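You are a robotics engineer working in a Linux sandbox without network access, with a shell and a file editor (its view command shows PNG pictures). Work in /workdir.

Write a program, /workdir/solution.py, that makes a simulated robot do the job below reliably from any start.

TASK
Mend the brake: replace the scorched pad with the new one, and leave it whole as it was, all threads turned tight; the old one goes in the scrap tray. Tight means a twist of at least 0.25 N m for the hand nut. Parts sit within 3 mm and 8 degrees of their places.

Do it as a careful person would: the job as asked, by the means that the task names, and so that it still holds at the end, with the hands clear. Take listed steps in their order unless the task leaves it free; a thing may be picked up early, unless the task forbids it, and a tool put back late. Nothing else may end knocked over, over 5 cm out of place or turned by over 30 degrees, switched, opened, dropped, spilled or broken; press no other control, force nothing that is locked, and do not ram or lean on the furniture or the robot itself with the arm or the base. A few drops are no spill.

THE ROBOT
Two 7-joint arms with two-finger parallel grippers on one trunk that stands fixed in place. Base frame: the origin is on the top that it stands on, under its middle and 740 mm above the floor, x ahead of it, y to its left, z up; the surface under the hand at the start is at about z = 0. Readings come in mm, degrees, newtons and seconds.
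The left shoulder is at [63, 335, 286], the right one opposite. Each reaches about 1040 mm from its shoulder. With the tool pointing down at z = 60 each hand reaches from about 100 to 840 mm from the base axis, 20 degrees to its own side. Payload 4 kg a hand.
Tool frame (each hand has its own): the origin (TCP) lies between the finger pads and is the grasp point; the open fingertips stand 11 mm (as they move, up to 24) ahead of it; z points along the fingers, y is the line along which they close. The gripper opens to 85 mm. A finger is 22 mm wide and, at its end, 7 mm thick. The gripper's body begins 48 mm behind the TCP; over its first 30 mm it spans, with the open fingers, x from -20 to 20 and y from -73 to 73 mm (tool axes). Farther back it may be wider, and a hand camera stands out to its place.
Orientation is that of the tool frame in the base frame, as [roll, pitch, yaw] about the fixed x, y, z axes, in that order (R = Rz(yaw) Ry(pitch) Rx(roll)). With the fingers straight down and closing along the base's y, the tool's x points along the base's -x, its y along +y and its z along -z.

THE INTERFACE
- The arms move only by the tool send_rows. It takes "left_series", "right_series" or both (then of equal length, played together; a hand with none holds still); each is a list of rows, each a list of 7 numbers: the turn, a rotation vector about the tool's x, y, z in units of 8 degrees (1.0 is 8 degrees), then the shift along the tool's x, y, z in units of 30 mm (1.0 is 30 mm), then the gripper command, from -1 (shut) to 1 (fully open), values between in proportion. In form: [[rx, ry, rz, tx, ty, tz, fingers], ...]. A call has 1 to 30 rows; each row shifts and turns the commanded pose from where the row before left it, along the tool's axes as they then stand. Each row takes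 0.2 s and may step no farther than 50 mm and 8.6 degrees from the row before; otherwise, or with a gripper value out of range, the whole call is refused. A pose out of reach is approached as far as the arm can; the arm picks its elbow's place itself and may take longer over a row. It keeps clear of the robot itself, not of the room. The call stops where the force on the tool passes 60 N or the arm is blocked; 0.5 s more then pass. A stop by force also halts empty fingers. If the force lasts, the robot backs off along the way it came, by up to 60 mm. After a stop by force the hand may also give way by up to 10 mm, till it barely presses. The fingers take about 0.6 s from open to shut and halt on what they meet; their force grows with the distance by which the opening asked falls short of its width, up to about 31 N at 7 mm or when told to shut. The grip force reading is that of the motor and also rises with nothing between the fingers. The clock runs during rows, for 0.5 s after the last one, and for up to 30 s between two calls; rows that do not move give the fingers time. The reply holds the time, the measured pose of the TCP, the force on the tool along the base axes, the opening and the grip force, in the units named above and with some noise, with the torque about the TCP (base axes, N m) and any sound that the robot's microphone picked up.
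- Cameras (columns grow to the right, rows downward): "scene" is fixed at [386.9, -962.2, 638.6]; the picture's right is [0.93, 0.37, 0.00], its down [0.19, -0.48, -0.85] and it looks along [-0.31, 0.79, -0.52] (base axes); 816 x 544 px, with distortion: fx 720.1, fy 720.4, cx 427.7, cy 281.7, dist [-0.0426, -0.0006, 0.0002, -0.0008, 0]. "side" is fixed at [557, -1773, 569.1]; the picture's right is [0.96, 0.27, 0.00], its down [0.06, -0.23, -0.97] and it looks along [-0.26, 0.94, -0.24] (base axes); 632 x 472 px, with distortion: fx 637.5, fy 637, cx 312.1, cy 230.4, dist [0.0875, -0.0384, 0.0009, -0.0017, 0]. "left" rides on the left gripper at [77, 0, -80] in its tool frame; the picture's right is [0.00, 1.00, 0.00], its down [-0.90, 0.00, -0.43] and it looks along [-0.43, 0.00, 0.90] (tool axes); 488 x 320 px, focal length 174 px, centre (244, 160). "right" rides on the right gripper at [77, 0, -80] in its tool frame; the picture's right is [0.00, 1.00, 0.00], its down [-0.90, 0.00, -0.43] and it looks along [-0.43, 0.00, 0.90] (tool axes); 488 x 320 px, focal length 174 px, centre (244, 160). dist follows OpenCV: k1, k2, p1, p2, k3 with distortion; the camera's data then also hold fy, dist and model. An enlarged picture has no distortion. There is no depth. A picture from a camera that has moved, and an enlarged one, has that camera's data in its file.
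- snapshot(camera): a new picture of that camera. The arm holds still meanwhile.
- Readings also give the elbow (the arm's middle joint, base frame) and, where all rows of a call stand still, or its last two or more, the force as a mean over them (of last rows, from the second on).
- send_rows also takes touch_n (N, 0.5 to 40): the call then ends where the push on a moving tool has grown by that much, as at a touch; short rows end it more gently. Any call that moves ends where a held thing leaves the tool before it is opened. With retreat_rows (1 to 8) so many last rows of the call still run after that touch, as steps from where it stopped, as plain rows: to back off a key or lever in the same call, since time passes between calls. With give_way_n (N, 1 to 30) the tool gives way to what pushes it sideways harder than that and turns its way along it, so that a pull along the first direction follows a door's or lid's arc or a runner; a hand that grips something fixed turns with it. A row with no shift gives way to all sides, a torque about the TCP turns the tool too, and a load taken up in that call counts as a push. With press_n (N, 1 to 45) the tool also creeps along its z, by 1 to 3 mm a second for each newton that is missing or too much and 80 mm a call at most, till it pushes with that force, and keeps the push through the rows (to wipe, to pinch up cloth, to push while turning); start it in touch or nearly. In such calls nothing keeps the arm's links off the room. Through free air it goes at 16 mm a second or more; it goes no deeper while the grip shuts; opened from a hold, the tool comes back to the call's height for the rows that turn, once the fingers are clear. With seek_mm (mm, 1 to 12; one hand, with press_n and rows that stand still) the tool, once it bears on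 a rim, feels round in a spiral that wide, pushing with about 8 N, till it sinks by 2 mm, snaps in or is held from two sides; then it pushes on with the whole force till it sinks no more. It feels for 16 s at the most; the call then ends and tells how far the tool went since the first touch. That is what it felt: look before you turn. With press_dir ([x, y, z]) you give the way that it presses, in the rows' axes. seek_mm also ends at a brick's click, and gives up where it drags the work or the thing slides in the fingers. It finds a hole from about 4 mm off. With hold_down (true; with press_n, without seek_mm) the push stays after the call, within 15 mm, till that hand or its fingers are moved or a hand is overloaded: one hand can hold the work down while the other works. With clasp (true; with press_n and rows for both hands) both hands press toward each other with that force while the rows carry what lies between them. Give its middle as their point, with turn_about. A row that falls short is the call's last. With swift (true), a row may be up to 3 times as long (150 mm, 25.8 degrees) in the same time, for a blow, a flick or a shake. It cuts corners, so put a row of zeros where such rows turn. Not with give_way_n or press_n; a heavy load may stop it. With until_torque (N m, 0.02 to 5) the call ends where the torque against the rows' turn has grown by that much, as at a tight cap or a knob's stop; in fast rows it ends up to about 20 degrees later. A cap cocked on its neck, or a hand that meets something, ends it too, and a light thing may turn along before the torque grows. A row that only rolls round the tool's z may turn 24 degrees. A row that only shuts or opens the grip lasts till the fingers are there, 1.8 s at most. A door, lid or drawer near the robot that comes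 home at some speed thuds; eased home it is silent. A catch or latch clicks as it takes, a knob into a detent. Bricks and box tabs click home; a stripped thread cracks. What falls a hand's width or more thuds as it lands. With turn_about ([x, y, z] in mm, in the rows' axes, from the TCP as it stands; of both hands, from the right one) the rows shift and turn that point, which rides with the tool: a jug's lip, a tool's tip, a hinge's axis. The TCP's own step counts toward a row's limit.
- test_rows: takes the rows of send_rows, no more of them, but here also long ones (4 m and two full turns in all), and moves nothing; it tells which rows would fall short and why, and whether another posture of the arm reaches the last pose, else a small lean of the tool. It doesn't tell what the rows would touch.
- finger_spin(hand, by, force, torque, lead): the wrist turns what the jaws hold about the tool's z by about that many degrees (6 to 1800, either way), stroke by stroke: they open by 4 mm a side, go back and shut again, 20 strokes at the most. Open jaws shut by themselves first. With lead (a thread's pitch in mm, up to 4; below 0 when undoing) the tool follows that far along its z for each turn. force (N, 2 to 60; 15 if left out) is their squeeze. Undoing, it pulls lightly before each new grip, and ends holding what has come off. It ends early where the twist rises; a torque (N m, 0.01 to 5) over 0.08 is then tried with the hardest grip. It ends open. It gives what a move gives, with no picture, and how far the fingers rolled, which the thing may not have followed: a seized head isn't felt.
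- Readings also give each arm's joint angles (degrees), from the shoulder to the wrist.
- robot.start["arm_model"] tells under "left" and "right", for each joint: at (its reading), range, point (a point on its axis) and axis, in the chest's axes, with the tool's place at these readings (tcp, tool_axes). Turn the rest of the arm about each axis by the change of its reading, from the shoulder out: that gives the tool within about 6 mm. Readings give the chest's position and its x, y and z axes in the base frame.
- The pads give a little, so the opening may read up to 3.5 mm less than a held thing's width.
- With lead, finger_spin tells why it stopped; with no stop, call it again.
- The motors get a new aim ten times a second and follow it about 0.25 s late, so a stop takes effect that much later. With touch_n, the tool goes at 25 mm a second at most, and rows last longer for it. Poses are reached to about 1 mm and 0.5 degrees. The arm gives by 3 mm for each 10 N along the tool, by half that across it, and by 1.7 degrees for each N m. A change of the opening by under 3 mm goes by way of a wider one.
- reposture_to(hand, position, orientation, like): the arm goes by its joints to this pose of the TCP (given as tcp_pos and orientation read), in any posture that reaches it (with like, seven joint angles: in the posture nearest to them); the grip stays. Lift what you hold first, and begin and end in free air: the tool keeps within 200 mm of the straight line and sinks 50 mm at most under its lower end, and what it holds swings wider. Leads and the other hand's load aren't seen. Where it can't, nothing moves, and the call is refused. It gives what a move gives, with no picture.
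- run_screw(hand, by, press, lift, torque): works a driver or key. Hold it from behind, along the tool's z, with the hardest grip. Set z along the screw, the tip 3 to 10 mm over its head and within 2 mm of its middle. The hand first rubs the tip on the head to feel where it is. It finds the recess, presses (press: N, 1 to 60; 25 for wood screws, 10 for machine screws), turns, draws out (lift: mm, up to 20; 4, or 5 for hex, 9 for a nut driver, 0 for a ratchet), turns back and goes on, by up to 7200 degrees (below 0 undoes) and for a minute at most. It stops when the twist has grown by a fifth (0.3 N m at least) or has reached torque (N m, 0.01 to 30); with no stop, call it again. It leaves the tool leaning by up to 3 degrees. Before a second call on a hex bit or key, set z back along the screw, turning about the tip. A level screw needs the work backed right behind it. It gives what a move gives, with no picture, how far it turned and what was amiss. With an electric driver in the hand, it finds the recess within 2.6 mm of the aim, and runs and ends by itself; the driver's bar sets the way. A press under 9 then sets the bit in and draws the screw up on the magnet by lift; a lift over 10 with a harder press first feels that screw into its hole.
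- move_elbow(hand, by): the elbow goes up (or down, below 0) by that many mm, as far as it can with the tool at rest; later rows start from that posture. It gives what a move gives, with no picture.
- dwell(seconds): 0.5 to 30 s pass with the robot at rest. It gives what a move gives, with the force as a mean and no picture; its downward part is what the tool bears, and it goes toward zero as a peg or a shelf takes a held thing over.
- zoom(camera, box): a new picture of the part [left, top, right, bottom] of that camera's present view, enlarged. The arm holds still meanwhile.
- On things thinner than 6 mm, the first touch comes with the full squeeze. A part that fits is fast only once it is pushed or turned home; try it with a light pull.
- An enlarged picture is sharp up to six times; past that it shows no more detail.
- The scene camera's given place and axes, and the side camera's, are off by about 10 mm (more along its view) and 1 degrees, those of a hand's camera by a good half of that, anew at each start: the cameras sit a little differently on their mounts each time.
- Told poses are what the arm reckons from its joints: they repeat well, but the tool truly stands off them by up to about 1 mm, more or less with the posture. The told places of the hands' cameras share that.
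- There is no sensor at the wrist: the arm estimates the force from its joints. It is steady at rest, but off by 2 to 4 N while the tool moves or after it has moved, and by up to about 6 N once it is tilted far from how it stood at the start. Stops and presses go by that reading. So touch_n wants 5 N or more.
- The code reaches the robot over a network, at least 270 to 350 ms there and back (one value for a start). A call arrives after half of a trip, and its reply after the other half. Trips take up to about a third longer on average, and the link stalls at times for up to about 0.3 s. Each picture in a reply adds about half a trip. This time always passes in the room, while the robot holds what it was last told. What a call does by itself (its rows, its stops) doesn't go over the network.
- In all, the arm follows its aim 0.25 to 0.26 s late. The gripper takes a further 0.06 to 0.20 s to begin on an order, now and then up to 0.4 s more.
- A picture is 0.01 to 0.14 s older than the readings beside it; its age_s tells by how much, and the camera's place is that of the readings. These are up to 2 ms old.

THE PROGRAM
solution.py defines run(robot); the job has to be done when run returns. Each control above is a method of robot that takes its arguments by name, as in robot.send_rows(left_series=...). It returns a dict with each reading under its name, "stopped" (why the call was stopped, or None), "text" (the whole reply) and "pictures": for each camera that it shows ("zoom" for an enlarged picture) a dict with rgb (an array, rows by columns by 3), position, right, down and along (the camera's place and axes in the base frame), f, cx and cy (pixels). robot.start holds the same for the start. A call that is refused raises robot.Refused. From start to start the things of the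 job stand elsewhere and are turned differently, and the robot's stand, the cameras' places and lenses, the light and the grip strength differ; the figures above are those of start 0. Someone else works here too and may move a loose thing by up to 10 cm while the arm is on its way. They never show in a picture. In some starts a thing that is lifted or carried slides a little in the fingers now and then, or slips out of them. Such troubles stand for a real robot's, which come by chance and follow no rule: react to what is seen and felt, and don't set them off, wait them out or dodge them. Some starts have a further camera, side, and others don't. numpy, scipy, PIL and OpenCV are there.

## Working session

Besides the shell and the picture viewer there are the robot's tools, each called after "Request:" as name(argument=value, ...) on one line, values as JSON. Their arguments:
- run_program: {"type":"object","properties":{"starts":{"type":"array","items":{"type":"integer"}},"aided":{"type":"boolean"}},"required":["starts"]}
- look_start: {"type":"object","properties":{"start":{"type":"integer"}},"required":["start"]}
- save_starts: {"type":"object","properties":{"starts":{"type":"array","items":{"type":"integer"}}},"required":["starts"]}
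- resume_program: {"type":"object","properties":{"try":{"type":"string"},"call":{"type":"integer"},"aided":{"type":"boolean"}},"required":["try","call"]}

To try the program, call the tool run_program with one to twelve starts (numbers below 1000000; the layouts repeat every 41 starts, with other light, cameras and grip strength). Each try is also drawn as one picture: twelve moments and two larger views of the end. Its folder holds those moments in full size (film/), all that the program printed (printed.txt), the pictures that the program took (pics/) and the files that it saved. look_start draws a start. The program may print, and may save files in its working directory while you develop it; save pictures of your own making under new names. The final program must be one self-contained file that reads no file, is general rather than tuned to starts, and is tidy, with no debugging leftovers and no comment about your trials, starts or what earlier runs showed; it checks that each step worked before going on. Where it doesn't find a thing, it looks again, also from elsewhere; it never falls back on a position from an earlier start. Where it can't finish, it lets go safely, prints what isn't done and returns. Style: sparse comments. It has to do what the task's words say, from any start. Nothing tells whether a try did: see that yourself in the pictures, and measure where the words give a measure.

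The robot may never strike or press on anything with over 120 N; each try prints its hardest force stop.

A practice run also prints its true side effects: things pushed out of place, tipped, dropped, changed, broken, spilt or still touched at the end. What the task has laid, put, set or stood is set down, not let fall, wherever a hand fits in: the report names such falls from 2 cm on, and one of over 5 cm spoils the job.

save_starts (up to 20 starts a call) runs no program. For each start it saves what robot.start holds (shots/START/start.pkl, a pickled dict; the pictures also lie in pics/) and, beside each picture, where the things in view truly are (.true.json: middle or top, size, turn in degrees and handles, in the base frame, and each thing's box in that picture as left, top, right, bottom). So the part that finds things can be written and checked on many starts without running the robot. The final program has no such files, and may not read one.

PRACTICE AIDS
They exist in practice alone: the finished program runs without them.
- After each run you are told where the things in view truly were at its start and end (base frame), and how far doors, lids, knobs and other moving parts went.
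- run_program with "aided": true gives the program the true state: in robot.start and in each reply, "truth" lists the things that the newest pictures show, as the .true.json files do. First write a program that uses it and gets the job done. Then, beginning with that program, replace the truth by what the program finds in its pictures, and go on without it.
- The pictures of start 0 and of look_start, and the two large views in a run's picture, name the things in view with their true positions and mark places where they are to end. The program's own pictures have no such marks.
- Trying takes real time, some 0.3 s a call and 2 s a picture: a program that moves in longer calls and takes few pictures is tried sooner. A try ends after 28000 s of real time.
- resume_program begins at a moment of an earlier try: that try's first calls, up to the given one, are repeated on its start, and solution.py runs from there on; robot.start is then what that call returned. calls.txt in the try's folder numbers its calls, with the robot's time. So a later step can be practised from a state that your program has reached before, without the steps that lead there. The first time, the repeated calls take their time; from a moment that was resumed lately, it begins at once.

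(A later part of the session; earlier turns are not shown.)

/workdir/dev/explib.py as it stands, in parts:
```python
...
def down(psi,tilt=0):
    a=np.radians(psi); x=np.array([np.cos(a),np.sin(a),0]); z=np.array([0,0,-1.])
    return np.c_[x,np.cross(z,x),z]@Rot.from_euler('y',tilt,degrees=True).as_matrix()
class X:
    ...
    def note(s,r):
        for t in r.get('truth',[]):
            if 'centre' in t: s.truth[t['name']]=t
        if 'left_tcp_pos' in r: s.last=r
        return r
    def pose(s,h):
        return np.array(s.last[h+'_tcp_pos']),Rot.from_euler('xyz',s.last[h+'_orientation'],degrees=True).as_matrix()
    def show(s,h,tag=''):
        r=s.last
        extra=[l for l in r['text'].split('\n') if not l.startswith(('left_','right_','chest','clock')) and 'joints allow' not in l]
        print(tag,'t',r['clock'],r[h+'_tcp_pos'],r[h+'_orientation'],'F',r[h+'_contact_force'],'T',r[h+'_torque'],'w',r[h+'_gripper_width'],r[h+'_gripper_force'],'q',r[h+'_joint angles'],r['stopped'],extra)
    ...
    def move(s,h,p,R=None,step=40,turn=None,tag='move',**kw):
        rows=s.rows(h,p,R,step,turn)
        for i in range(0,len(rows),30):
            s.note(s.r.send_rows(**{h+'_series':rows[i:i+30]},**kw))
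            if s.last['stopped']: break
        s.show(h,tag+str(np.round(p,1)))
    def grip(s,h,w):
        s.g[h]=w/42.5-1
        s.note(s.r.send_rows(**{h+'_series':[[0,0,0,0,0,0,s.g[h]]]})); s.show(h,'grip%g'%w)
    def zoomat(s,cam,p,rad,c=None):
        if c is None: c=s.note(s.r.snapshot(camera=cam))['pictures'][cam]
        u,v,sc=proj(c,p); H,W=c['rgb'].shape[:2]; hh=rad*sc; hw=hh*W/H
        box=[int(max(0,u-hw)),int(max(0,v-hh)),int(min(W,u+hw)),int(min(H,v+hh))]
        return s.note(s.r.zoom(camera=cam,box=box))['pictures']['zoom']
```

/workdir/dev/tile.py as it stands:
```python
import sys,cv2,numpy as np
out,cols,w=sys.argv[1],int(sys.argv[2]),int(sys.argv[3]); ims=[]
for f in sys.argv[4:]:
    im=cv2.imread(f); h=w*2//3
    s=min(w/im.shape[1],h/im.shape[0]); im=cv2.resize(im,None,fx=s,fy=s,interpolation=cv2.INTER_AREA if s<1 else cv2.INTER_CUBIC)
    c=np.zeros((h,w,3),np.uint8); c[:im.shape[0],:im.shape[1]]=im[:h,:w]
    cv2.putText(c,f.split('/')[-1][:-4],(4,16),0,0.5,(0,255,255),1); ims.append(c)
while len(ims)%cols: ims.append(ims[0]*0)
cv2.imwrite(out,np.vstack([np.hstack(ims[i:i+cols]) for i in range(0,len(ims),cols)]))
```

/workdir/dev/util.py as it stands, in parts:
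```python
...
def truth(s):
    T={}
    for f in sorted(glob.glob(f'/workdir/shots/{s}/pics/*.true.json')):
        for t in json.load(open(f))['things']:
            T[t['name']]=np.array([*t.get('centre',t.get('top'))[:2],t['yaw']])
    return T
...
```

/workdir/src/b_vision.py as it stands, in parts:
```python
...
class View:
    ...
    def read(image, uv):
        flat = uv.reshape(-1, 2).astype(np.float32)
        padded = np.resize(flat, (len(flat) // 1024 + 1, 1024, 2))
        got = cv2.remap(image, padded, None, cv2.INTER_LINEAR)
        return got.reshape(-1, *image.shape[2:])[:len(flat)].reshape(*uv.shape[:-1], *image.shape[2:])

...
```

```bash
cd /workdir && sed -n 46,54p runs/008_start4/calls.txt; cat > dev/e4.py <<'E'
def send(x,h,rows,tag,**kw):
    x.note(x.r.send_rows(**{h+'_series':[[float(v) for v in r] for r in rows]},**kw)); x.show(h,tag)
def G(w): return w/42.5-1
def cam(x,h):
    p,R=x.pose(h)
    return dict(position=p+R@[77,0,-80],right=R@[0,1,0],down=R@[-.9027,0,-.4304],along=R@[-.4304,0,.9027],f=173.5,cx=244,cy=160,rgb=np.zeros((320,488)))
def look(x,h,p,rad,name=None):
    x.zoomat(h,p,rad,cam(x,h))
    if name: print('   truth',x.truth[name])
def run(robot):
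    x=X(robot); h='left'; x.g[h]=-1
    c=np.array([212.2,-282.8,0]); Z=lambda z:np.array([0,0,z])
    x.move(h,c+Z(145),down(-40)); x.move(h,c+Z(145),down(40))
    for off in ([0,0,0],[1.5,0,0],[0,3,0],[0,0,0]):
        x.move(h,c+off+Z(137),down(40),step=10); x.move(h,c+off+Z(120),down(40),step=2,touch_n=6); look(x,h,c+Z(112),35,'hand nut')
    for k in range(16):
        if k==0: send(x,h,[[0,0,22.5/8,0,0,0,-1]]*8,'press%d'%k,press_n=8)
        else: send(x,h,[[0,0,0,0,0,0,-1]]+[[0,0,22.5/8,0,0,1.5*22.5/360/30,-1]]*8,'do%d'%k,until_torque=0.4)
        look(x,h,c+Z(112),35,'hand nut')
        if x.last['stopped'] and k: break
        if k<3:
            send(x,h,[[0,0,0,0,0,-2/30,-1]]*2+[[0,0,0,0,0,0,-1]]*3,'pull')
            send(x,h,[[0,0,0,0,0,2/30,-1]]*2,'back')
        send(x,h,[[0,0,0,0,0,0,G(54)]]+[[0,0,-22.5/8,0,0,0,G(54)]]*8,'ret')
    send(x,h,[[0,0,0,0,0,0,-1]]*4,'still')
    send(x,h,[[0,0,0,0,0,0,G(54)]],'open'); x.g[h]=G(54); x.move(h,c+Z(117),down(-40))
    x.note(robot.finger_spin(hand=h,by=360,force=40,torque=0.5,lead=1.5)); x.show(h,'spin'); look(x,h,c+Z(112),35,'hand nut')
    x.g[h]=G(60); x.move(h,c+Z(170),None); look(x,h,c+Z(112),35,'hand nut')
E
cat dev/explib.py dev/e4.py > solution.py
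```

```text
46 121.1 s send_rows
47 124.7 s send_rows
48 126.5 s send_rows
49 127.8 s send_rows
50 128.3 s zoom
51 131.2 s send_rows
52 134.1 s send_rows
53 135.8 s send_rows
54 137.4 s send_rows
```

Request:
resume_program(try="008_start4", call=52, aided=true)

```text
start 4: the program ran to its end; ended at 289 s after 65 calls; force stops 0; side effects: none; picture: runs/010_start4/film.png
truly, at the start (base frame, mm): new pad middle [368.0, -346.0, 10.0], turned 86.0 degrees; pad middle [243.0, -314.0, 32.0], turned -45.0 degrees; pad middle [255.0, -271.0, 32.0], turned -45.0 degrees; pressure plate middle [212.0, -283.0, 52.0], turned -45.0 degrees; brake spring middle [212.0, -283.0, 73.0], turned -45.0 degrees; thrust collar middle [212.0, -283.0, 88.0], turned -45.0 degrees; hand nut middle [212.0, -283.0, 102.0], turned -45.0 degrees; scorched pad middle [201.0, -325.0, 32.0], turned -45.0 degrees; scrap tray top [467.0, -453.0, 4.0], turned -45.0 degrees; leaflet middle [381.0, -88.0, 133.0], turned -29.0 degrees; scrap tray middle [467.0, -453.0, 15.0], turned -45.0 degrees
truly, at the end (base frame, mm): new pad middle [368.0, -346.0, 10.0], turned 86.0 degrees; pad middle [243.0, -314.0, 32.0], turned -45.0 degrees; pad middle [255.0, -271.0, 32.0], turned -45.0 degrees; pressure plate middle [212.0, -283.0, 52.0], turned -45.0 degrees; brake spring middle [212.0, -283.0, 73.0], turned -45.0 degrees; thrust collar middle [212.0, -283.0, 88.0], turned -80.0 degrees; hand nut middle [212.0, -283.0, 102.0], turned -76.0 degrees; scorched pad middle [201.0, -325.0, 32.0], turned -45.0 degrees; scrap tray top [467.0, -453.0, 4.0], turned -45.0 degrees; leaflet middle [381.0, -88.0, 133.0], turned -29.0 degrees; scrap tray middle [467.0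, -453.0, 15.0], turned -45.0 degrees
0, 'foot_top_z': [94.0, 112.0]}
ret t 257.0 [211.0, -282.6, 113.4] [179.7, -0.1, 39.9] F [0.5, 1.1, 1.2] T [-0.25, -0.03, -0.09] w 54.8 0.0 q [99.1, 63.1, 61.6, 59.8, -52.3, 81.8, -88.8] None []
do11 t 260.7 [212.3, -282.7, 112.8] [-179.8, -0.1, -140.0] F [0.9, -1.9, -0.7] T [-0.17, 0.09, 0.22] w 40.8 31.6 q [54.1, 68.2, -67.0, 56.7, 59.2, 84.1, 35.3] None []
   truth {'name': 'hand nut', 'centre': [212.0, -283.0, 102.0], 'size': [42.0, 41.0, 18.0], 'yaw': -38.0, 'tilt': 0, 'foot_top_z': [93.0, 111.0]}
ret t 265.0 [212.0, -282.5, 112.9] [-180.0, 0.1, 40.0] F [1.2, 0.1, 1.6] T [-0.12, 0.13, 0.02] w 54.8 0.0 q [98.6, 63.2, 61.3, 59.3, -52.3, 82.1, -89.0] None []
do12 t 267.1 [212.6, -282.6, 112.3] [-179.8, -0.3, 2.0] F [1.6, -2.2, 1.1] T [0.54, 0.08, -0.35] w 40.8 31.5 q [90.4, 56.3, 35.0, 58.5, -29.6, 73.1, -61.7] stopped in row 4 (left hand): the torque grew by the amount asked; the commanded pose is now the measured one ['stopped in row 4 (left hand): the torque grew by the amount asked; the commanded pose is now the measured one']
   truth {'name': 'hand nut', 'centre': [212.0, -283.0, 102.0], 'size': [42.0, 41.0, 18.0], 'yaw': -74.0, 'tilt': 0, 'foot_top_z': [93.0, 111.0]}
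still t 269.1 [212.6, -282.6, 112.0] [-179.8, -0.3, 2.6] F [0.7, -1.2, -0.3] T [0.28, 0.09, -0.15] w 40.8 31.2 q [90.4, 56.4, 35.2, 58.4, -29.7, 73.2, -62.3] None []
open t 270.5 [212.6, -282.6, 112.0] [-179.8, -0.3, 2.6] F [0.8, -1.0, -0.5] T [0.13, -0.02, -0.03] w 54.8 0.0 q [90.4, 56.4, 35.2, 58.4, -29.7, 73.2, -62.3] None []
move[ 212.2 -282.8  117. ] t 272.6 [211.7, -283.0, 117.6] [-179.9, -0.1, -39.9] F [1.3, -0.4, 0.5] T [-0.01, 0.04, 0.03] w 54.8 0.0 q [86.4, 54.4, 25.1, 58.0, -21.2, 71.5, -24.3] None []
spin t 285.6 [212.0, -282.5, 117.4] [-179.9, 0.0, -50.3] F [0.8, -0.2, 0.7] T [0.01, 0.05, -0.05] w 61.9 0.0 q [85.2, 54.0, 22.1, 58.0, -18.7, 71.0, -15.3] the twist at the wrist rose to the torque asked for ['fingers rolled: 1.0', 'strokes: 2', 'stopped: the twist at the wrist rose to the torque asked for']
   truth {'name': 'hand nut', 'centre': [212.0, -283.0, 102.0], 'size': [42.0, 41.0, 18.0], 'yaw': -76.0, 'tilt': 0, 'foot_top_z': [93.0, 111.0]}
move[ 212.2 -282.8  170. ] t 287.8 [211.8, -283.2, 170.5] [-179.9, 0.0, -50.3] F [1.0, 0.2, 0.4] T [-0.12, 0.0, -0.05] w 60.0 0.0 q [84.7, 51.4, 22.2, 53.2, -17.5, 78.1, -16.5] None []
   truth {'name': 'hand nut', 'centre': [212.0, -283.0, 102.0], 'size': [42.0, 41.0, 18.0], 'yaw': -76.0, 'tilt': 0, 'foot_top_z': [93.0, 111.0]}
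```

```bash
cd /workdir && cut -c1-330 runs/010_start4/printed.txt | sed 's/ q \[[^]]*\]//; s/stopped in row/sir/g' | cut -c1-200 | head -60; python dev/tile.py pics/t.png 4 400 $(ls runs/010_start4/pics/*zoom.png | tail -19 | head -8)
```

```text
move[ 212.2 -282.8  145. ] t 137.0 [212.4, -282.8, 144.6] [-179.9, -0.1, -40.2] F [1.9, -0.3, 0.5] T [-0.04, 0.1, 0.02] w 40.8 31.4 None []
move[ 212.2 -282.8  145. ] t 140.0 [212.4, -283.0, 144.6] [179.9, -0.1, 39.8] F [1.4, 0.7, 0.0] T [-0.11, -0.01, -0.04] w 40.8 31.7 None []
move[ 212.2 -282.8  137. ] t 141.1 [211.3, -282.5, 137.5] [180.0, 0.2, 40.1] F [-0.5, 0.4, 0.5] T [-0.06, -0.14, -0.05] w 40.8 32.0 None []
move[ 212.2 -282.8  120. ] t 143.8 [213.2, -282.0, 126.9] [-179.9, 0.3, 40.2] F [0.3, 0.6, -0.2] T [-0.05, -0.08, -0.04] w 40.8 31.7 sir 9 (left hand): the force on the tool changed by as much as was 
   truth {'name': 'hand nut', 'centre': [212.0, -283.0, 111.0], 'size': [42.0, 41.0, 18.0], 'yaw': -38.0, 'tilt': 0, 'foot_top_z': [102.0, 120.0]}
move[ 213.7 -282.8  137. ] t 145.8 [213.8, -283.2, 137.1] [-180.0, -0.2, 39.7] F [2.1, 0.3, 0.2] T [0.01, 0.28, -0.02] w 40.8 31.6 None []
move[ 213.7 -282.8  120. ] t 148.0 [213.0, -282.7, 129.2] [-179.9, -0.3, 39.7] F [1.5, 0.8, 0.5] T [-0.08, 0.18, -0.12] w 40.8 31.3 sir 7 (left hand): the force on the tool changed by as much as was a
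   truth {'name': 'hand nut', 'centre': [212.0, -284.0, 113.0], 'size': [42.0, 41.0, 18.0], 'yaw': -38.0, 'tilt': 0, 'foot_top_z': [104.0, 123.0]}
move[ 212.2 -279.8  137. ] t 149.5 [212.7, -280.6, 137.8] [179.7, 0.4, 40.6] F [2.4, -0.5, 0.4] T [-0.03, 0.24, -0.11] w 40.8 31.5 None []
move[ 212.2 -279.8  120. ] t 152.0 [213.0, -282.0, 126.8] [179.9, 0.2, 40.0] F [2.1, -1.6, 0.7] T [-0.19, 0.09, -0.01] w 40.8 32.0 sir 8 (left hand): the force on the tool changed by as much as was as
   truth {'name': 'hand nut', 'centre': [212.0, -283.0, 111.0], 'size': [42.0, 41.0, 18.0], 'yaw': -38.0, 'tilt': 0, 'foot_top_z': [102.0, 120.0]}
move[ 212.2 -282.8  137. ] t 153.9 [211.6, -280.5, 136.6] [-179.6, -0.4, 40.0] F [2.4, 0.6, -0.2] T [-0.08, 0.31, -0.03] w 40.8 32.1 None []
move[ 212.2 -282.8  120. ] t 156.5 [212.9, -282.1, 126.8] [179.9, -0.3, 40.1] F [1.5, 0.6, 1.3] T [0.01, 0.1, 0.04] w 40.8 31.6 sir 9 (left hand): the force on the tool changed by as much as was asked
   truth {'name': 'hand nut', 'centre': [212.0, -283.0, 111.0], 'size': [42.0, 41.0, 18.0], 'yaw': -38.0, 'tilt': 0, 'foot_top_z': [102.0, 120.0]}
press0 t 162.6 [211.7, -283.2, 126.0] [-179.9, -0.2, -140.3] F [1.0, -2.3, 7.9] T [0.31, 0.1, 0.18] w 40.8 31.8 None []
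   truth {'name': 'hand nut', 'centre': [212.0, -283.0, 110.0], 'size': [42.0, 41.0, 18.0], 'yaw': 142.0, 'tilt': 0, 'foot_top_z': [101.0, 119.0]}
pull t 165.0 [211.7, -283.2, 126.0] [-179.9, -0.2, -140.4] F [1.9, -3.8, 3.9] T [0.17, 0.15, 0.16] w 40.8 31.8 None []
back t 166.3 [211.7, -283.2, 126.0] [-179.9, -0.2, -140.4] F [1.2, -1.4, 9.8] T [0.24, 0.17, 0.17] w 40.8 31.7 None []
ret t 171.1 [211.6, -282.3, 121.2] [179.8, -0.2, 39.9] F [1.6, 0.1, 0.0] T [-0.12, 0.22, 0.01] w 54.0 0.1 None []
do1 t 175.0 [212.6, -282.4, 120.5] [-179.9, 0.0, -140.1] F [0.7, -0.6, -0.1] T [-0.04, -0.09, -0.05] w 40.8 31.7 None []
   truth {'name': 'hand nut', 'centre': [212.0, -283.0, 109.0], 'size': [42.0, 41.0, 18.0], 'yaw': -38.0, 'tilt': 0, 'foot_top_z': [100.0, 118.0]}
pull t 177.4 [212.6, -282.4, 120.5] [-179.9, 0.0, -139.9] F [2.1, -3.6, -6.4] T [-0.11, -0.12, -0.1] w 40.8 31.9 None []
back t 178.8 [212.6, -282.4, 120.5] [-179.9, 0.0, -139.9] F [2.1, -1.8, -0.4] T [0.01, -0.17, -0.12] w 40.8 31.6 None []
ret t 182.3 [211.7, -283.3, 120.7] [179.8, 0.2, 39.9] F [0.9, 0.3, 0.8] T [-0.05, 0.15, 0.04] w 54.8 0.0 None []
do2 t 186.0 [212.2, -282.9, 119.6] [-179.9, -0.1, -140.1] F [3.1, -2.4, 0.0] T [0.05, 0.24, 0.12] w 40.8 31.8 None []
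   truth {'name': 'hand nut', 'centre': [212.0, -283.0, 109.0], 'size': [42.0, 41.0, 18.0], 'yaw': 143.0, 'tilt': 0, 'foot_top_z': [100.0, 118.0]}
pull t 188.5 [212.2, -282.9, 119.6] [-179.9, -0.1, -140.3] F [2.8, -4.8, -6.2] T [-0.04, 0.23, 0.13] w 40.8 31.9 None []
back t 189.7 [212.2, -282.9, 119.6] [-179.9, -0.1, -140.3] F [2.7, -2.7, -0.3] T [0.03, 0.28, 0.12] w 40.8 31.7 None []
ret t 193.6 [212.1, -282.5, 120.3] [180.0, 0.2, 39.9] F [1.2, 0.9, 1.9] T [-0.22, 0.13, -0.08] w 54.0 0.0 None []
do3 t 197.2 [212.1, -282.8, 119.1] [-179.7, 0.0, -139.9] F [2.0, -1.8, 0.2] T [-0.1, 0.14, -0.05] w 40.8 31.7 None []
   truth {'name': 'hand nut', 'centre': [212.0, -283.0, 108.0], 'size': [42.0, 41.0, 18.0], 'yaw': -37.0, 'tilt': 0, 'foot_top_z': [99.0, 117.0]}
ret t 201.5 [211.3, -282.2, 118.6] [179.7, -0.1, 40.0] F [0.4, 0.9, -1.0] T [-0.15, -0.01, -0.07] w 54.8 0.1 None []
do4 t 205.2 [212.1, -282.7, 118.0] [-179.8, -0.1, -140.2] F [1.0, -2.2, 0.8] T [-0.12, -0.06, -0.05] w 40.8 32.1 None []
   truth {'name': 'hand nut', 'centre': [212.0, -283.0, 107.0], 'size': [42.0, 41.0, 18.0], 'yaw': 143.0, 'tilt': 0, 'foot_top_z': [98.0, 116.0]}
ret t 209.3 [212.0, -282.3, 117.7] [179.9, 0.0, 40.0] F [1.4, -1.2, 0.7] T [0.19, 0.08, -0.13] w 54.8 0.2 None []
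do5 t 213.0 [212.6, -282.4, 117.7] [-179.9, 0.0, -140.3] F [1.2, 2.3, 1.8] T [-0.01, 0.16, 0.13] w 40.8 31.4 None []
   truth {'name': 'hand nut', 'centre': [212.0, -283.0, 106.0], 'size': [42.0, 41.0, 18.0], 'yaw': -38.0, 'tilt': 0, 'foot_top_z': [97.0, 115.0]}
ret t 217.2 [211.2, -282.5, 117.8] [179.8, 0.1, 40.1] F [1.4, 0.8, 0.5] T [-0.19, 0.2, -0.09] w 54.8 0.0 None []
do6 t 221.0 [212.4, -282.7, 116.6] [-179.9, -0.2, -140.2] F [1.9, -1.6, 0.9] T [-0.2, 0.08, 0.03] w 40.8 32.3 None []
   truth {'name': 'hand nut', 'centre': [212.0, -283.0, 106.0], 'size': [42.0, 41.0, 18.0], 'yaw': 142.0, 'tilt': 0, 'foot_top_z': [97.0, 115.0]}
ret t 225.1 [211.3, -282.6, 116.4] [179.8, 0.0, 40.0] F [2.3, -1.0, 1.5] T [0.1, 0.26, -0.06] w 54.0 0.1 None []
do7 t 228.9 [212.5, -282.8, 116.4] [-179.8, -0.2, -140.0] F [1.1, -1.4, 2.0] T [-0.04, 0.08, 0.11] w 40.8 31.4 None []
   truth {'name': 'hand nut', 'centre': [212.0, -283.0, 105.0], 'size': [42.0, 41.0, 18.0], 'yaw': -37.0, 'tilt': 0, 'foot_top_z': [96.0, 114.0]}
ret t 233.3 [211.6, -282.6, 115.4] [179.7, 0.2, 39.9] F [2.4, 0.0, 0.6] T [-0.05, 0.16, 0.0] w 54.8 0.1 None []
do8 t 237.0 [212.3, -282.9, 114.8] [-179.9, 0.0, -140.3] F [2.1, -2.4, 0.2] T [0.0, 0.1, 0.01] w 40.8 32.2 None []
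   truth {'name': 'hand nut', 'centre': [212.0, -283.0, 104.0], 'size': [42.0, 41.0, 18.0], 'yaw': 143.0, 'tilt': 0, 'foot_top_z': [95.0, 113.0]}
ret t 241.3 [211.5, -282.5, 114.8] [179.6, 0.3, 40.3] F [1.2, 0.2, -0.7] T [-0.18, 0.15, -0.04] w 54.8 0.1 None []
do9 t 245.1 [212.0, -282.7, 114.0] [-179.8, -0.1, -140.2] F [3.0, -2.0, 0.8] T [-0.24, 0.26, 0.13] w 40.8 32.0 None []
   truth {'name': 'hand nut', 'centre': [212.0, -283.0, 103.0], 'size': [42.0, 41.0, 18.0], 'yaw': -38.0, 'tilt': 0, 'foot_top_z': [94.0, 112.0]}
ret t 249.4 [211.3, -282.3, 114.1] [179.7, 0.2, 40.1] F [0.9, 1.0, 2.3] T [-0.15, 0.03, 0.02] w 53.5 0.1 None []
do10 t 252.9 [212.2, -282.9, 113.1] [-179.8, 0.0, -140.2] F [2.8, -2.5, 0.9] T [-0.14, 0.31, 0.04] w 40.8 31.7 None []
   truth {'name': 'hand nut', 'centre': [212.0, -283.0, 103.0], 'size': [42.0, 41.0, 18.0], 'yaw': 142.0, 'tilt': 0, 'foot_top_z': [94.0, 112.0]}
ret t 257.0 [211.0, -282.6, 113.4] [179.7, -0.1, 39.9] F [0.5, 1.1, 1.2] T [-0.25, -0.03, -0.09] w 54.8 0.0 None []
do11 t 260.7 [212.3, -282.7, 112.8] [-179.8, -0.1, -140.0] F [0.9, -1.9, -0.7] T [-0.17, 0.09, 0.22] w 40.8 31.6 None []
   truth {'name': 'hand nut', 'centre': [212.0, -283.0, 102.0], 'size': [42.0, 41.0, 18.0], 'yaw': -38.0, 'tilt': 0, 'foot_top_z': [93.0, 111.0]}
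ret t 265.0 [212.0, -282.5, 112.9] [-180.0, 0.1, 40.0] F [1.2, 0.1, 1.6] T [-0.12, 0.13, 0.02] w 54.8 0.0 None []
do12 t 267.1 [212.6, -282.6, 112.3] [-179.8, -0.3, 2.0] F [1.6, -2.2, 1.1] T [0.54, 0.08, -0.35] w 40.8 31.5 sir 4 (left hand): the torque grew by the amount asked; the commanded pose is now the measu
   truth {'name': 'hand nut', 'centre': [212.0, -283.0, 102.0], 'size': [42.0, 41.0, 18.0], 'yaw': -74.0, 'tilt': 0, 'foot_top_z': [93.0, 111.0]}
still t 269.1 [212.6, -282.6, 112.0] [-179.8, -0.3, 2.6] F [0.7, -1.2, -0.3] T [0.28, 0.09, -0.15] w 40.8 31.2 None []
open t 270.5 [212.6, -282.6, 112.0] [-179.8, -0.3, 2.6] F [0.8, -1.0, -0.5] T [0.13, -0.02, -0.03] w 54.8 0.0 None []
```

View /workdir/pics/t.png

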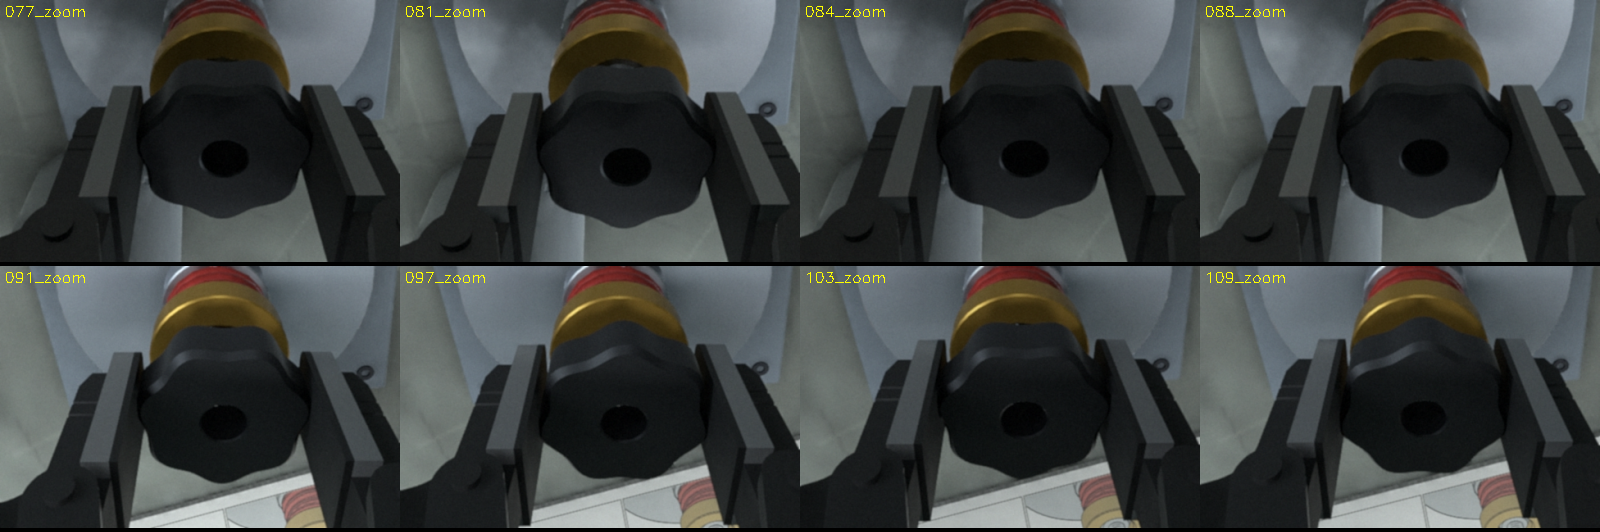

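```bash
cd /workdir && grep -o "stopped in row [^\[]*" runs/010_start4/printed.txt | sort | uniq -c | cut -c1-400; cut -c1-200 runs/008_start4/printed.txt | sed 's/ q \[.*//' | sed -n 66,112p | grep -v truth | cut -c1-150
```

```text
      1 stopped in row 4 (left hand): the torque grew by the amount asked; the commanded pose is now the measured one 
      1 stopped in row 4 (left hand): the torque grew by the amount asked; the commanded pose is now the measured one']
      1 stopped in row 7 (left hand): the force on the tool changed by as much as was asked; the commanded pose now lies on the row's line, as far along as the tool got 
      1 stopped in row 7 (left hand): the force on the tool changed by as much as was asked; the commanded pose now lies on the row's line, as far along as the tool got"]
      1 stopped in row 8 (left hand): the force on the tool changed by as much as was asked; the commanded pose now lies on the row's line, as far along as the tool got 
      1 stopped in row 8 (left hand): the force on the tool changed by as much as was asked; the commanded pose now lies on the row's line, as far along as the tool got"]
      2 stopped in row 9 (left hand): the force on the tool changed by as much as was asked; the commanded pose now lies on the row's line, as far along as the tool got 
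      2 stopped in row 9 (left hand): the force on the tool changed by as much as was asked; the commanded pose now lies on the row's line, as far along as the tool got"]
move[ 400. -275.   21.] t 158.7 [400.6, -275.8, 23.7] [-179.8, 0.2, -118.7] F [1.5, 1.8, 4.1] T [-0.07, 0.17, 0.09] w 37.9 31.3
grip56 t 160.4 [399.8, -275.2, 20.8] [180.0, -0.1, -119.1] F [2.0, 0.2, 1.7] T [-0.12, 0.22, 0.04] w 56.4 0.1
move[ 400. -275.   90.] t 161.7 [399.7, -274.7, 90.8] [-179.9, -0.2, -119.0] F [1.1, -0.7, 0.6] T [0.06, 0.05, 0.09] w 56.4 0.0
move[ 400. -275.  150.] t 163.4 [400.2, -275.6, 150.0] [179.8, 0.1, -118.6] F [1.3, -0.1, 0.9] T [0.06, 0.17, 0.02] w 56.4 0.0
move[ 212.2 -282.8  150. ] t 165.3 [212.7, -281.9, 149.2] [-179.8, 0.3, -119.0] F [2.5, 0.6, 1.9] T [-0.19, 0.24, -0.01] w 51.6 0.0
move[ 212.2 -282.8   88.5] t 167.7 [212.3, -283.6, 88.2] [179.7, 0.0, -119.1] F [2.0, -0.1, -0.2] T [0.0, 0.2, 0.0] w 51.6 0.0
grip0 t 169.6 [211.9, -282.8, 88.7] [179.7, -0.1, -119.1] F [1.7, -0.2, 0.8] T [-0.01, 0.22, -0.02] w 33.6 31.7
move[ 212.2 -282.8  150.5] t 172.3 [212.1, -283.1, 150.6] [-179.9, 0.3, -119.1] F [0.8, -1.4, -0.2] T [0.13, -0.06, -0.04] w 33.6 31.2
move[110.  -60.  150.5] t 176.0 [110.7, -60.8, 149.1] [-179.7, -0.2, -119.1] F [0.4, -0.3, -0.8] T [0.06, -0.01, -0.05] w 33.6 31.2
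move[110.  -60.   33.5] t 177.4 [109.6, -59.5, 33.7] [179.9, -0.1, -119.1] F [0.5, 1.3, 1.2] T [-0.19, -0.06, -0.03] w 33.6 32.0
move[110.  -60.   22.5] t 179.9 [109.4, -60.0, 25.8] [179.9, -0.1, -119.1] F [0.4, -0.2, 1.7] T [0.09, -0.15, -0.03] w 33.6 31.8
grip51 t 181.5 [109.4, -60.0, 25.8] [179.9, -0.1, -119.1] F [0.5, -0.3, 1.2] T [0.08, -0.11, -0.01] w 51.6 0.0
move[110. -60.  90.] t 182.8 [110.5, -60.4, 90.0] [-179.8, 0.1, -118.7] F [1.7, 0.1, 0.7] T [-0.11, 0.14, -0.01] w 51.6 0.1
move[110. -60. 150.] t 184.6 [109.8, -59.8, 150.1] [179.9, 0.0, -119.2] F [1.3, 0.7, 0.7] T [-0.24, 0.22, -0.12] w 51.6 0.2
move[ 212.2 -282.8  150. ] t 187.6 [212.7, -282.3, 149.8] [-180.0, 0.1, -119.2] F [0.4, 0.8, 0.1] T [-0.19, -0.04, -0.03] w 54.4 0.1
move[ 212.2 -282.8   72. ] t 190.2 [211.4, -282.3, 71.5] [179.9, 0.2, -118.6] F [1.2, -1.4, 0.1] T [0.23, 0.11, 0.07] w 54.4 0.0
grip0 t 192.2 [211.8, -282.7, 71.8] [179.9, -0.1, -118.6] F [2.9, 0.0, -0.5] T [0.13, 0.11, 0.07] w 36.4 31.5
move[ 212.2 -282.8  155. ] t 194.9 [211.5, -282.2, 155.2] [179.8, -0.1, -119.1] F [1.5, 0.4, -4.0] T [-0.14, 0.07, -0.01] w 36.0 31.1
move[  95. -160.  155.] t 197.6 [177.1, -245.9, 154.4] [179.8, -0.1, -119.1] F [1.1, 0.6, -4.4] T [-0.12, 0.04, 0.02] w 36.0 31.2
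move[  95. -160.   38.] t 198.6 [174.7, -243.8, 150.9] [179.8, -0.1, -119.2] F [1.4, -0.6, -5.4] T [0.09, 0.06, -0.04] w 36.0 31.2
move[  95. -160.   27.] t 212.3 [174.7, -243.8, 150.9] [179.8, -0.1, -119.1] F [1.6, -0.8, -5.5] T [0.1, 0.18, -0.04] w 36.0 31.3
grip54 t 213.8 [175.2, -243.4, 151.3] [179.8, -0.1, -119.1] F [0.6, -0.4, 0.6] T [0.04, -0.07, -0.03] w 54.0 0.0
move[  95. -160.   90.] t 214.8 [175.2, -243.3, 151.1] [179.8, -0.1, -119.1] F [0.5, -0.2, 1.1] T [-0.02, -0.04, 0.01] w 54.0 0.1
move[  95. -160.  150.] t 216.5 [175.2, -243.3, 151.1] [179.8, -0.1, -119.1] F [0.7, 0.0, 1.1] T [-0.07, -0.03, -0.01] w 54.0 0.2
move[ 212.2 -282.8  150. ] t 217.9 [212.4, -282.6, 149.6] [-179.8, 0.3, -119.2] F [0.4, -0.1, 1.2] T [-0.09, 0.03, 0.06] w 84.8 0.0
move[ 212.2 -282.8  150. ] t 222.1 [211.8, -283.1, 149.4] [179.8, 0.0, -29.8] F [1.2, 0.8, 1.5] T [-0.18, 0.11, 0.07] w 84.8 0.1
move[ 300 -300  220] t 225.8 [299.8, -299.6, 220.2] [-179.7, -0.1, -119.0] F [0.3, -0.4, 0.8] T [0.0, -0.06, -0.02] w 84.8 0.1
{'name': 'new pad', 'centre': [368.0, -346.0, 10.0], 'size': [28.0, 28.0, 20.0], 'yaw': 86.0, 'tilt': 0, 'foot_top_z': [0.0, 20.0]}
{'name': 'pad', 'centre': [170.0, -294.0, 32.0], 'size': [28.0, 28.0, 20.0], 'yaw': -44.0, 'tilt': 0, 'foot_top_z': [22.0, 42.0]}
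{'name': 'pressure plate', 'centre': [119.0, -222.0, 31.0], 'size': [120.0, 120.0, 21.0], 'yaw': -67.0, 'tilt': 21, 'foot_top_z': [-9.0, 71.0]}
{'name': 'brake spring', 'centre': [110.0, -59.0, 10.0], 'size': [35.0, 33.0, 20.0], 'yaw': -45.0, 'tilt': 0, 'foot_top_z': [0.0, 20.0]}
{'name': 'thrust collar', 'centre': [400.0, -276.0, 5.0], 'size': [40.0, 38.0, 10.0], 'yaw': -46.0, 'tilt': 0, 'foot_top_z': [0.0, 10.0]}
{'name': 'hand nut', 'centre': [344.0, -244.0, 9.0], 'size': [42.0, 41.0, 18.0], 'yaw': 164.0, 'tilt': 0, 'foot_top_z': [0.0, 18.0]}
{'name': 'scorched pad', 'centre': [201.0, -325.0, 32.0], 'size': [28.0, 28.0, 20.0], 'yaw': -45.0, 'tilt': 0, 'foot_top_z': [22.0, 42.0]}
{'name': 'leaflet', 'centre': [381.0, -88.0, 133.0], 'size': [420.0, 193.0, 265.0], 'yaw': -29.0, 'tilt': 0, 'foot_top_z': [0.0, 265.0]}
{'name': 'scrap tray', 'centre': [467.0, -453.0, 15.0], 'size': [120.0, 100.0, 30.0], 'yaw': -45.0, 'tilt': 0, 'foot_top_z': [0.0, 30.0]}
```

```bash
cd /workdir && python - <<'E'
s=open('dev/e4.py').read()
s=s[:s.index('def run')]+'''
def run(robot):
    x=X(robot); h='left'; x.g[h]=-1
    c=np.array([212.2,-282.8,0]); Z=lambda z:np.array([0,0,z])
    x.move(h,c+Z(150),down(0))
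    for off in ([0,0,0],[2,0,0],[-4,0,0],[0,4,0],[6,0,0]):
        x.move(h,c+off+Z(145),down(0),step=20); x.move(h,c+off+Z(66),down(0),step=5,touch_n=12); look(x,h,c+Z(60),55,'pressure plate')
        p,_=x.pose(h); x.move(h,[p[0],p[1],150],down(0),step=20)
    p=np.array([105,-150,0.])
    x.move(h,p+Z(150),down(0)); x.move(h,p+Z(40),down(0)); x.move(h,p+Z(25),down(0),step=3,touch_n=9); x.grip(h,54); x.move(h,p+Z(150),down(0))
    a=np.radians(-105); p=c+44*np.array([np.cos(a),np.sin(a),0]); R=down(-105)
    x.move(h,c+Z(150),down(0));x.move(h,p+Z(150),R); x.grip(h,38); x.move(h,p+Z(90),R); look(x,h,p+Z(35),45,'scorched pad')
    x.move(h,p+Z(56),R,step=5,touch_n=8); x.grip(h,0); look(x,h,p+Z(35),30,'scorched pad')
    x.move(h,p+Z(80),R,step=10); look(x,h,p+Z(59),30,'scorched pad')
    for off in ([0,0,0],[1,0,0],[0,1.5,0],[0,-2.5,0],[-3,0,0]):
        x.move(h,p+off+Z(72),R,step=20); x.move(h,p+off+Z(50),R,step=2,touch_n=7); look(x,h,p+Z(40),30,'scorched pad')
        if x.pose(h)[0][2]>59:
            send(x,h,[[0,0,0,0,0,0,-1]]*3,'seek',press_n=8,seek_mm=5); look(x,h,p+Z(40),30,'scorched pad')
        q,_=x.pose(h); send(x,h,[[0,0,0,0,0,-.4,-1]]*2,'up')
'''
open('dev/e5.py','w').write(s)
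E
cat dev/explib.py dev/e5.py > solution.py
```

```text
(no output)
```

Request:
resume_program(try="008_start4", call=96, aided=true)

```text
start 4: the program ran to its end; ended at 303 s after 60 calls; force stops 0; side effects: fb old is still touched; picture: runs/011_start4/film.png
truly, at the start (base frame, mm): new pad middle [368.0, -346.0, 10.0], turned 86.0 degrees; pad middle [243.0, -314.0, 32.0], turned -45.0 degrees; pad middle [255.0, -271.0, 32.0], turned -45.0 degrees; pressure plate middle [212.0, -283.0, 52.0], turned -45.0 degrees; brake spring middle [212.0, -283.0, 73.0], turned -45.0 degrees; thrust collar middle [212.0, -283.0, 88.0], turned -45.0 degrees; hand nut middle [212.0, -283.0, 102.0], turned -45.0 degrees; scorched pad middle [201.0, -325.0, 32.0], turned -45.0 degrees; scrap tray top [467.0, -453.0, 4.0], turned -45.0 degrees; leaflet middle [381.0, -88.0, 133.0], turned -29.0 degrees; scrap tray middle [467.0, -453.0, 15.0], turned -45.0 degrees
truly, at the end (base frame, mm): new pad middle [368.0, -346.0, 10.0], turned 86.0 degrees; pad middle [243.0, -314.0, 32.0], turned -45.0 degrees; pad middle [255.0, -271.0, 32.0], turned -45.0 degrees; pad middle [224.0, -240.0, 32.0], turned -45.0 degrees; pad middle [181.0, -252.0, 32.0], turned -45.0 degrees; pad middle [169.0, -294.0, 32.0], turned -45.0 degrees; pressure plate middle [104.0, -150.0, 11.0], turned 72.0 degrees; brake spring middle [110.0, -59.0, 10.0], turned -45.0 degrees; thrust collar middle [400.0, -276.0, 5.0], turned -46.0 degrees; hand nut middle [344.0, -244.0, 9.0], turned 164.0 degrees; scorched pad middle [201.0, -325.0, 56.0], turned -46.0 degrees; scrap tray top [467.0, -453.0, 4.0], turned -45.0 degrees; leaflet middle [381.0, -88.0,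 133.0], turned -29.0 degrees; scrap tray middle [467.0, -453.0, 15.0], turned -45.0 degrees
: [201.0, -327.0, 39.0], 'size': [28.0, 28.0, 20.0], 'yaw': -46.0, 'tilt': 0, 'foot_top_z': [29.0, 50.0]}
seek t 289.3 [200.4, -325.7, 57.1] [-179.9, 0.1, -104.5] F [1.7, 0.4, 1.2] T [-0.04, 0.1, -0.02] w 27.6 31.8 q [60.3, 77.1, -70.2, 45.5, 67.0, 85.6, 1.9] stopped in row 3 (left hand): it sank and bears again, or is held from two sides; the commanded pose is now the measured one ['the left tool went since the first touch: [-0.6, 1.6, -7.2]', 'stopped in row 3 (left hand): it sank and bears again, or is held from two sides; the commanded pose is now the measured one']
   truth {'name': 'scorched pad', 'centre': [200.0, -326.0, 32.0], 'size': [28.0, 28.0, 20.0], 'yaw': -45.0, 'tilt': 1, 'foot_top_z': [22.0, 42.0]}
up t 291.0 [200.3, -325.4, 80.8] [-179.9, 0.1, -104.5] F [1.3, 0.0, 1.1] T [0.09, 0.14, -0.11] w 27.6 31.8 q [60.6, 75.2, -70.3, 44.3, 65.8, 87.4, 2.7] None []
move[ 197.8 -325.3   72. ] t 292.1 [197.9, -326.1, 71.8] [-179.9, 0.0, -105.0] F [0.5, 0.3, 1.3] T [-0.05, 0.06, 0.02] w 27.6 31.8 q [60.7, 75.8, -69.9, 44.9, 66.0, 86.5, 2.6] None []
move[ 197.8 -325.3   50. ] t 294.4 [198.5, -325.3, 64.6] [-179.9, 0.1, -105.0] F [1.8, 2.0, 1.0] T [-0.33, 0.11, 0.05] w 27.6 32.3 q [60.6, 76.2, -69.4, 45.4, 65.8, 85.7, 2.5] stopped in row 7 (left hand): the force on the tool changed by as much as was asked; the commanded pose now lies on the row's line, as far along as the tool got ["stopped in row 7 (left hand): the force on the tool changed by as much as was asked; the commanded pose now lies on the row's line, as far along as the tool got"]
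   truth {'name': 'scorched pad', 'centre': [198.0, -325.0, 40.0], 'size': [28.0, 28.0, 20.0], 'yaw': -46.0, 'tilt': 1, 'foot_top_z': [30.0, 50.0]}
seek t 300.9 [201.1, -324.8, 56.8] [179.5, -0.7, -105.1] F [0.3, 0.7, 1.6] T [-0.19, -0.1, -0.02] w 27.6 32.5 q [59.5, 76.4, -68.6, 46.7, 64.8, 83.8, 2.8] stopped in row 3 (left hand): it sank and bears again, or is held from two sides; the commanded pose is now the measured one ['the left tool went since the first touch: [3.3, 1.2, -8.0]', 'stopped in row 3 (left hand): it sank and bears again, or is held from two sides; the commanded pose is now the measured one']
   truth {'name': 'scorched pad', 'centre': [201.0, -325.0, 32.0], 'size': [28.0, 28.0, 20.0], 'yaw': -46.0, 'tilt': 1, 'foot_top_z': [22.0, 42.0]}
up t 302.7 [201.2, -323.7, 80.6] [179.4, -0.7, -105.1] F [1.1, 1.5, -0.9] T [-0.27, 0.13, -0.13] w 27.6 31.6 q [59.7, 74.5, -68.8, 45.8, 63.5, 85.6, 3.4] None []
```

```bash
cd /workdir && sed 's/ q \[[^]]*\]//; s/stopped in row/sir/g; s/ T \[[^]]*\]//; s/.size.: \[[^]]*\], //' runs/011_start4/printed.txt | cut -c1-135 | head -62; python dev/tile.py pics/t.png 5 390 $(ls runs/011_start4/pics/*zoom.png | tail -16 | head -15)
```

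```text
move[ 212.2 -282.8  150. ] t 198.9 [213.0, -283.4, 150.4] [-179.9, -0.3, 0.1] F [1.5, -0.7, -4.7] w 36.0 31.0 None []
move[ 212.2 -282.8  145. ] t 200.0 [212.7, -282.5, 144.9] [179.9, 0.2, 0.0] F [1.8, 0.1, -4.6] w 36.0 31.3 None []
move[ 212.2 -282.8   66. ] t 204.1 [212.2, -282.9, 72.1] [-180.0, 0.1, 0.0] F [-0.1, 2.4, 3.4] w 36.0 31.6 None []
   truth {'name': 'pressure plate', 'centre': [212.0, -283.0, 53.0], 'yaw': 72.0, 'tilt': 0, 'foot_top_z': [42.0, 63.0]}
move[ 212.2 -282.9  150. ] t 206.3 [211.7, -282.5, 144.7] [-179.9, -0.2, 0.1] F [0.9, 0.3, -5.9] w 36.0 31.3 None []
move[ 214.2 -282.8  145. ] t 207.3 [214.6, -282.9, 145.6] [-179.8, -0.2, 0.1] F [2.1, -0.7, -5.7] w 36.0 31.2 None []
move[ 214.2 -282.8   66. ] t 211.7 [212.7, -282.6, 72.2] [180.0, 0.5, -0.5] F [-2.1, 2.0, -2.2] w 36.0 31.3 sir 16 (left hand): the for
   truth {'name': 'pressure plate', 'centre': [213.0, -283.0, 53.0], 'yaw': 72.0, 'tilt': 0, 'foot_top_z': [42.0, 63.0]}
move[ 212.7 -282.6  150. ] t 214.6 [214.0, -282.6, 149.0] [179.9, -0.2, -0.1] F [1.3, 0.2, -4.3] w 36.0 31.3 None []
move[ 208.2 -282.8  145. ] t 215.6 [208.6, -282.5, 144.8] [179.9, -0.2, -0.1] F [1.6, 0.2, -3.9] w 36.0 31.6 None []
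move[ 208.2 -282.8   66. ] t 219.7 [211.6, -282.9, 72.1] [179.9, -0.3, 0.6] F [2.8, 2.8, 5.5] w 36.0 31.0 None []
   truth {'name': 'pressure plate', 'centre': [212.0, -283.0, 53.0], 'yaw': 73.0, 'tilt': 0, 'foot_top_z': [42.0, 63.0]}
move[ 211.6 -282.9  150. ] t 221.9 [209.1, -283.1, 143.6] [-179.9, 0.3, 0.0] F [1.0, -0.2, -4.3] w 36.0 31.1 None []
move[ 212.2 -278.8  145. ] t 223.0 [212.3, -279.2, 146.3] [180.0, 0.3, 0.0] F [1.4, 0.7, -4.0] w 36.0 31.2 None []
move[ 212.2 -278.8   66. ] t 227.2 [211.4, -282.2, 72.1] [179.9, -0.3, -0.2] F [1.0, -2.4, 5.5] w 36.0 30.7 None []
   truth {'name': 'pressure plate', 'centre': [212.0, -282.0, 53.0], 'yaw': 72.0, 'tilt': 0, 'foot_top_z': [42.0, 63.0]}
move[ 211.4 -282.2  150. ] t 229.5 [212.0, -279.0, 143.7] [-179.9, -0.1, -0.1] F [2.0, -1.4, -5.4] w 36.0 31.7 None []
move[ 218.2 -282.8  145. ] t 230.8 [217.9, -282.6, 144.2] [-179.8, 0.0, -0.1] F [2.2, -1.3, -5.0] w 36.0 31.2 None []
move[ 218.2 -282.8   66. ] t 233.2 [217.7, -283.1, 121.3] [180.0, 0.2, -0.1] F [2.2, -0.3, -4.5] w 36.0 30.9 sir 8 (left hand): the for
   truth {'name': 'pressure plate', 'centre': [218.0, -283.0, 101.0], 'yaw': 72.0, 'tilt': 1, 'foot_top_z': [90.0, 113.0]}
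move[ 217.7 -283.1  150. ] t 235.1 [218.8, -283.2, 150.5] [-179.9, 0.1, 0.3] F [1.0, -0.8, -6.1] w 36.0 31.1 None []
move[ 105. -150.  150.] t 237.5 [105.0, -149.3, 149.1] [179.6, -0.3, -0.1] F [1.6, -0.2, -3.1] w 36.0 30.9 None []
move[ 105. -150.   40.] t 239.0 [105.3, -150.0, 39.4] [-180.0, 0.1, -0.1] F [1.4, -1.0, -4.1] w 36.0 31.0 None []
move[ 105. -150.   25.] t 241.0 [104.2, -150.0, 30.4] [-179.9, 0.1, -0.1] F [1.5, -0.3, -4.6] w 36.0 31.2 sir 5 (left hand): the force 
grip54 t 242.3 [104.3, -150.3, 30.9] [-180.0, 0.1, -0.1] F [1.8, 0.0, 0.7] w 54.0 0.0 None []
move[ 105. -150.  150.] t 243.7 [105.3, -149.7, 150.0] [-179.8, -0.1, 0.4] F [0.1, -1.8, -0.6] w 54.0 0.0 None []
move[ 212.2 -282.8  150. ] t 245.7 [211.3, -282.8, 148.7] [-179.9, 0.0, -0.2] F [2.3, 0.1, 0.4] w 54.0 0.0 None []
move[ 200.8 -325.3  150. ] t 251.8 [205.7, -304.6, 149.3] [-179.9, 0.2, -52.7] F [0.7, -0.5, 1.1] w 54.0 0.0 None ['left hand out of re
grip38 t 253.3 [205.8, -304.6, 149.5] [-179.9, 0.1, -52.7] F [0.8, -0.2, 0.9] w 37.9 0.0 None []
move[ 200.8 -325.3   90. ] t 255.7 [201.1, -325.2, 89.8] [179.9, -0.1, -104.9] F [1.3, -0.2, 0.4] w 37.9 0.0 None []
   truth {'name': 'scorched pad', 'centre': [201.0, -325.0, 32.0], 'yaw': -45.0, 'tilt': 0, 'foot_top_z': [22.0, 42.0]}
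move[ 200.8 -325.3   56. ] t 258.5 [201.4, -325.5, 56.9] [179.9, -0.1, -104.8] F [0.7, 0.8, 0.2] w 37.9 0.1 None []
grip0 t 260.0 [201.3, -325.4, 57.0] [179.9, -0.1, -104.8] F [0.7, 1.0, 0.4] w 27.6 32.0 None []
   truth {'name': 'scorched pad', 'centre': [201.0, -326.0, 32.0], 'yaw': -45.0, 'tilt': 0, 'foot_top_z': [22.0, 42.0]}
move[ 200.8 -325.3   80. ] t 262.1 [201.3, -325.5, 79.9] [-179.9, 0.0, -105.2] F [0.6, 1.2, 1.9] w 27.6 31.8 None []
   truth {'name': 'scorched pad', 'centre': [201.0, -325.0, 55.0], 'yaw': -46.0, 'tilt': 1, 'foot_top_z': [45.0, 65.0]}
move[ 200.8 -325.3   72. ] t 263.8 [200.5, -325.2, 71.0] [-179.9, 0.1, -105.2] F [1.1, 1.4, 0.4] w 27.6 31.9 None []
move[ 200.8 -325.3   50. ] t 267.1 [200.4, -325.6, 57.1] [-179.9, 0.1, -104.7] F [2.4, -1.2, 0.7] w 27.6 31.6 sir 11 (left hand): the f
   truth {'name': 'scorched pad', 'centre': [200.0, -326.0, 32.0], 'yaw': -45.0, 'tilt': 1, 'foot_top_z': [22.0, 42.0]}
up t 268.8 [199.7, -325.0, 81.5] [-179.9, 0.0, -104.7] F [1.6, -0.5, 0.8] w 27.6 31.8 None []
move[ 201.8 -325.3   72. ] t 269.8 [202.5, -325.3, 71.2] [179.8, -0.1, -105.2] F [1.6, 1.0, 0.1] w 27.6 31.8 None []
move[ 201.8 -325.3   50. ] t 272.9 [201.3, -325.6, 57.0] [179.8, 0.0, -105.2] F [0.4, 0.3, 2.8] w 27.6 32.3 sir 11 (left hand): the for
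   truth {'name': 'scorched pad', 'centre': [201.0, -325.0, 32.0], 'yaw': -46.0, 'tilt': 0, 'foot_top_z': [22.0, 42.0]}
up t 274.6 [201.5, -325.1, 80.8] [179.8, 0.0, -105.1] F [-0.7, -0.1, 1.1] w 27.6 31.6 None []
move[ 200.8 -323.8   72. ] t 275.7 [200.4, -323.7, 72.5] [-179.8, 0.3, -104.6] F [-0.2, -0.6, 1.2] w 27.6 32.0 None []
move[ 200.8 -323.8   50. ] t 278.8 [200.8, -324.7, 57.0] [-179.8, -0.4, -105.1] F [1.9, -0.9, 2.0] w 27.6 31.8 sir 12 (left hand): the 
   truth {'name': 'scorched pad', 'centre': [201.0, -325.0, 32.0], 'yaw': -46.0, 'tilt': 1, 'foot_top_z': [22.0, 42.0]}
up t 280.6 [200.4, -323.8, 81.0] [-179.8, -0.3, -105.2] F [1.5, 0.4, 0.5] w 27.6 31.7 None []
move[ 200.8 -327.8   72. ] t 281.7 [201.0, -327.7, 71.9] [179.9, 0.0, -105.1] F [0.6, -0.6, 0.6] w 27.6 31.3 None []
move[ 200.8 -327.8   50. ] t 284.1 [201.1, -327.3, 64.0] [179.9, 0.0, -105.1] F [1.2, 1.4, 1.8] w 27.6 32.4 sir 7 (left hand): the forc
   truth {'name': 'scorched pad', 'centre': [201.0, -327.0, 39.0], 'yaw': -46.0, 'tilt': 0, 'foot_top_z': [29.0, 50.0]}
seek t 289.3 [200.4, -325.7, 57.1] [-179.9, 0.1, -104.5] F [1.7, 0.4, 1.2] w 27.6 31.8 sir 3 (left hand): it sank and bears again, or i
   truth {'name': 'scorched pad', 'centre': [200.0, -326.0, 32.0], 'yaw': -45.0, 'tilt': 1, 'foot_top_z': [22.0, 42.0]}
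up t 291.0 [200.3, -325.4, 80.8] [-179.9, 0.1, -104.5] F [1.3, 0.0, 1.1] w 27.6 31.8 None []
move[ 197.8 -325.3   72. ] t 292.1 [197.9, -326.1, 71.8] [-179.9, 0.0, -105.0] F [0.5, 0.3, 1.3] w 27.6 31.8 None []
move[ 197.8 -325.3   50. ] t 294.4 [198.5, -325.3, 64.6] [-179.9, 0.1, -105.0] F [1.8, 2.0, 1.0] w 27.6 32.3 sir 7 (left hand): the for
   truth {'name': 'scorched pad', 'centre': [198.0, -325.0, 40.0], 'yaw': -46.0, 'tilt': 1, 'foot_top_z': [30.0, 50.0]}
seek t 300.9 [201.1, -324.8, 56.8] [179.5, -0.7, -105.1] F [0.3, 0.7, 1.6] w 27.6 32.5 sir 3 (left hand): it sank and bears again, or i
   truth {'name': 'scorched pad', 'centre': [201.0, -325.0, 32.0], 'yaw': -46.0, 'tilt': 1, 'foot_top_z': [22.0, 42.0]}
up t 302.7 [201.2, -323.7, 80.6] [179.4, -0.7, -105.1] F [1.1, 1.5, -0.9] w 27.6 31.6 None []
```

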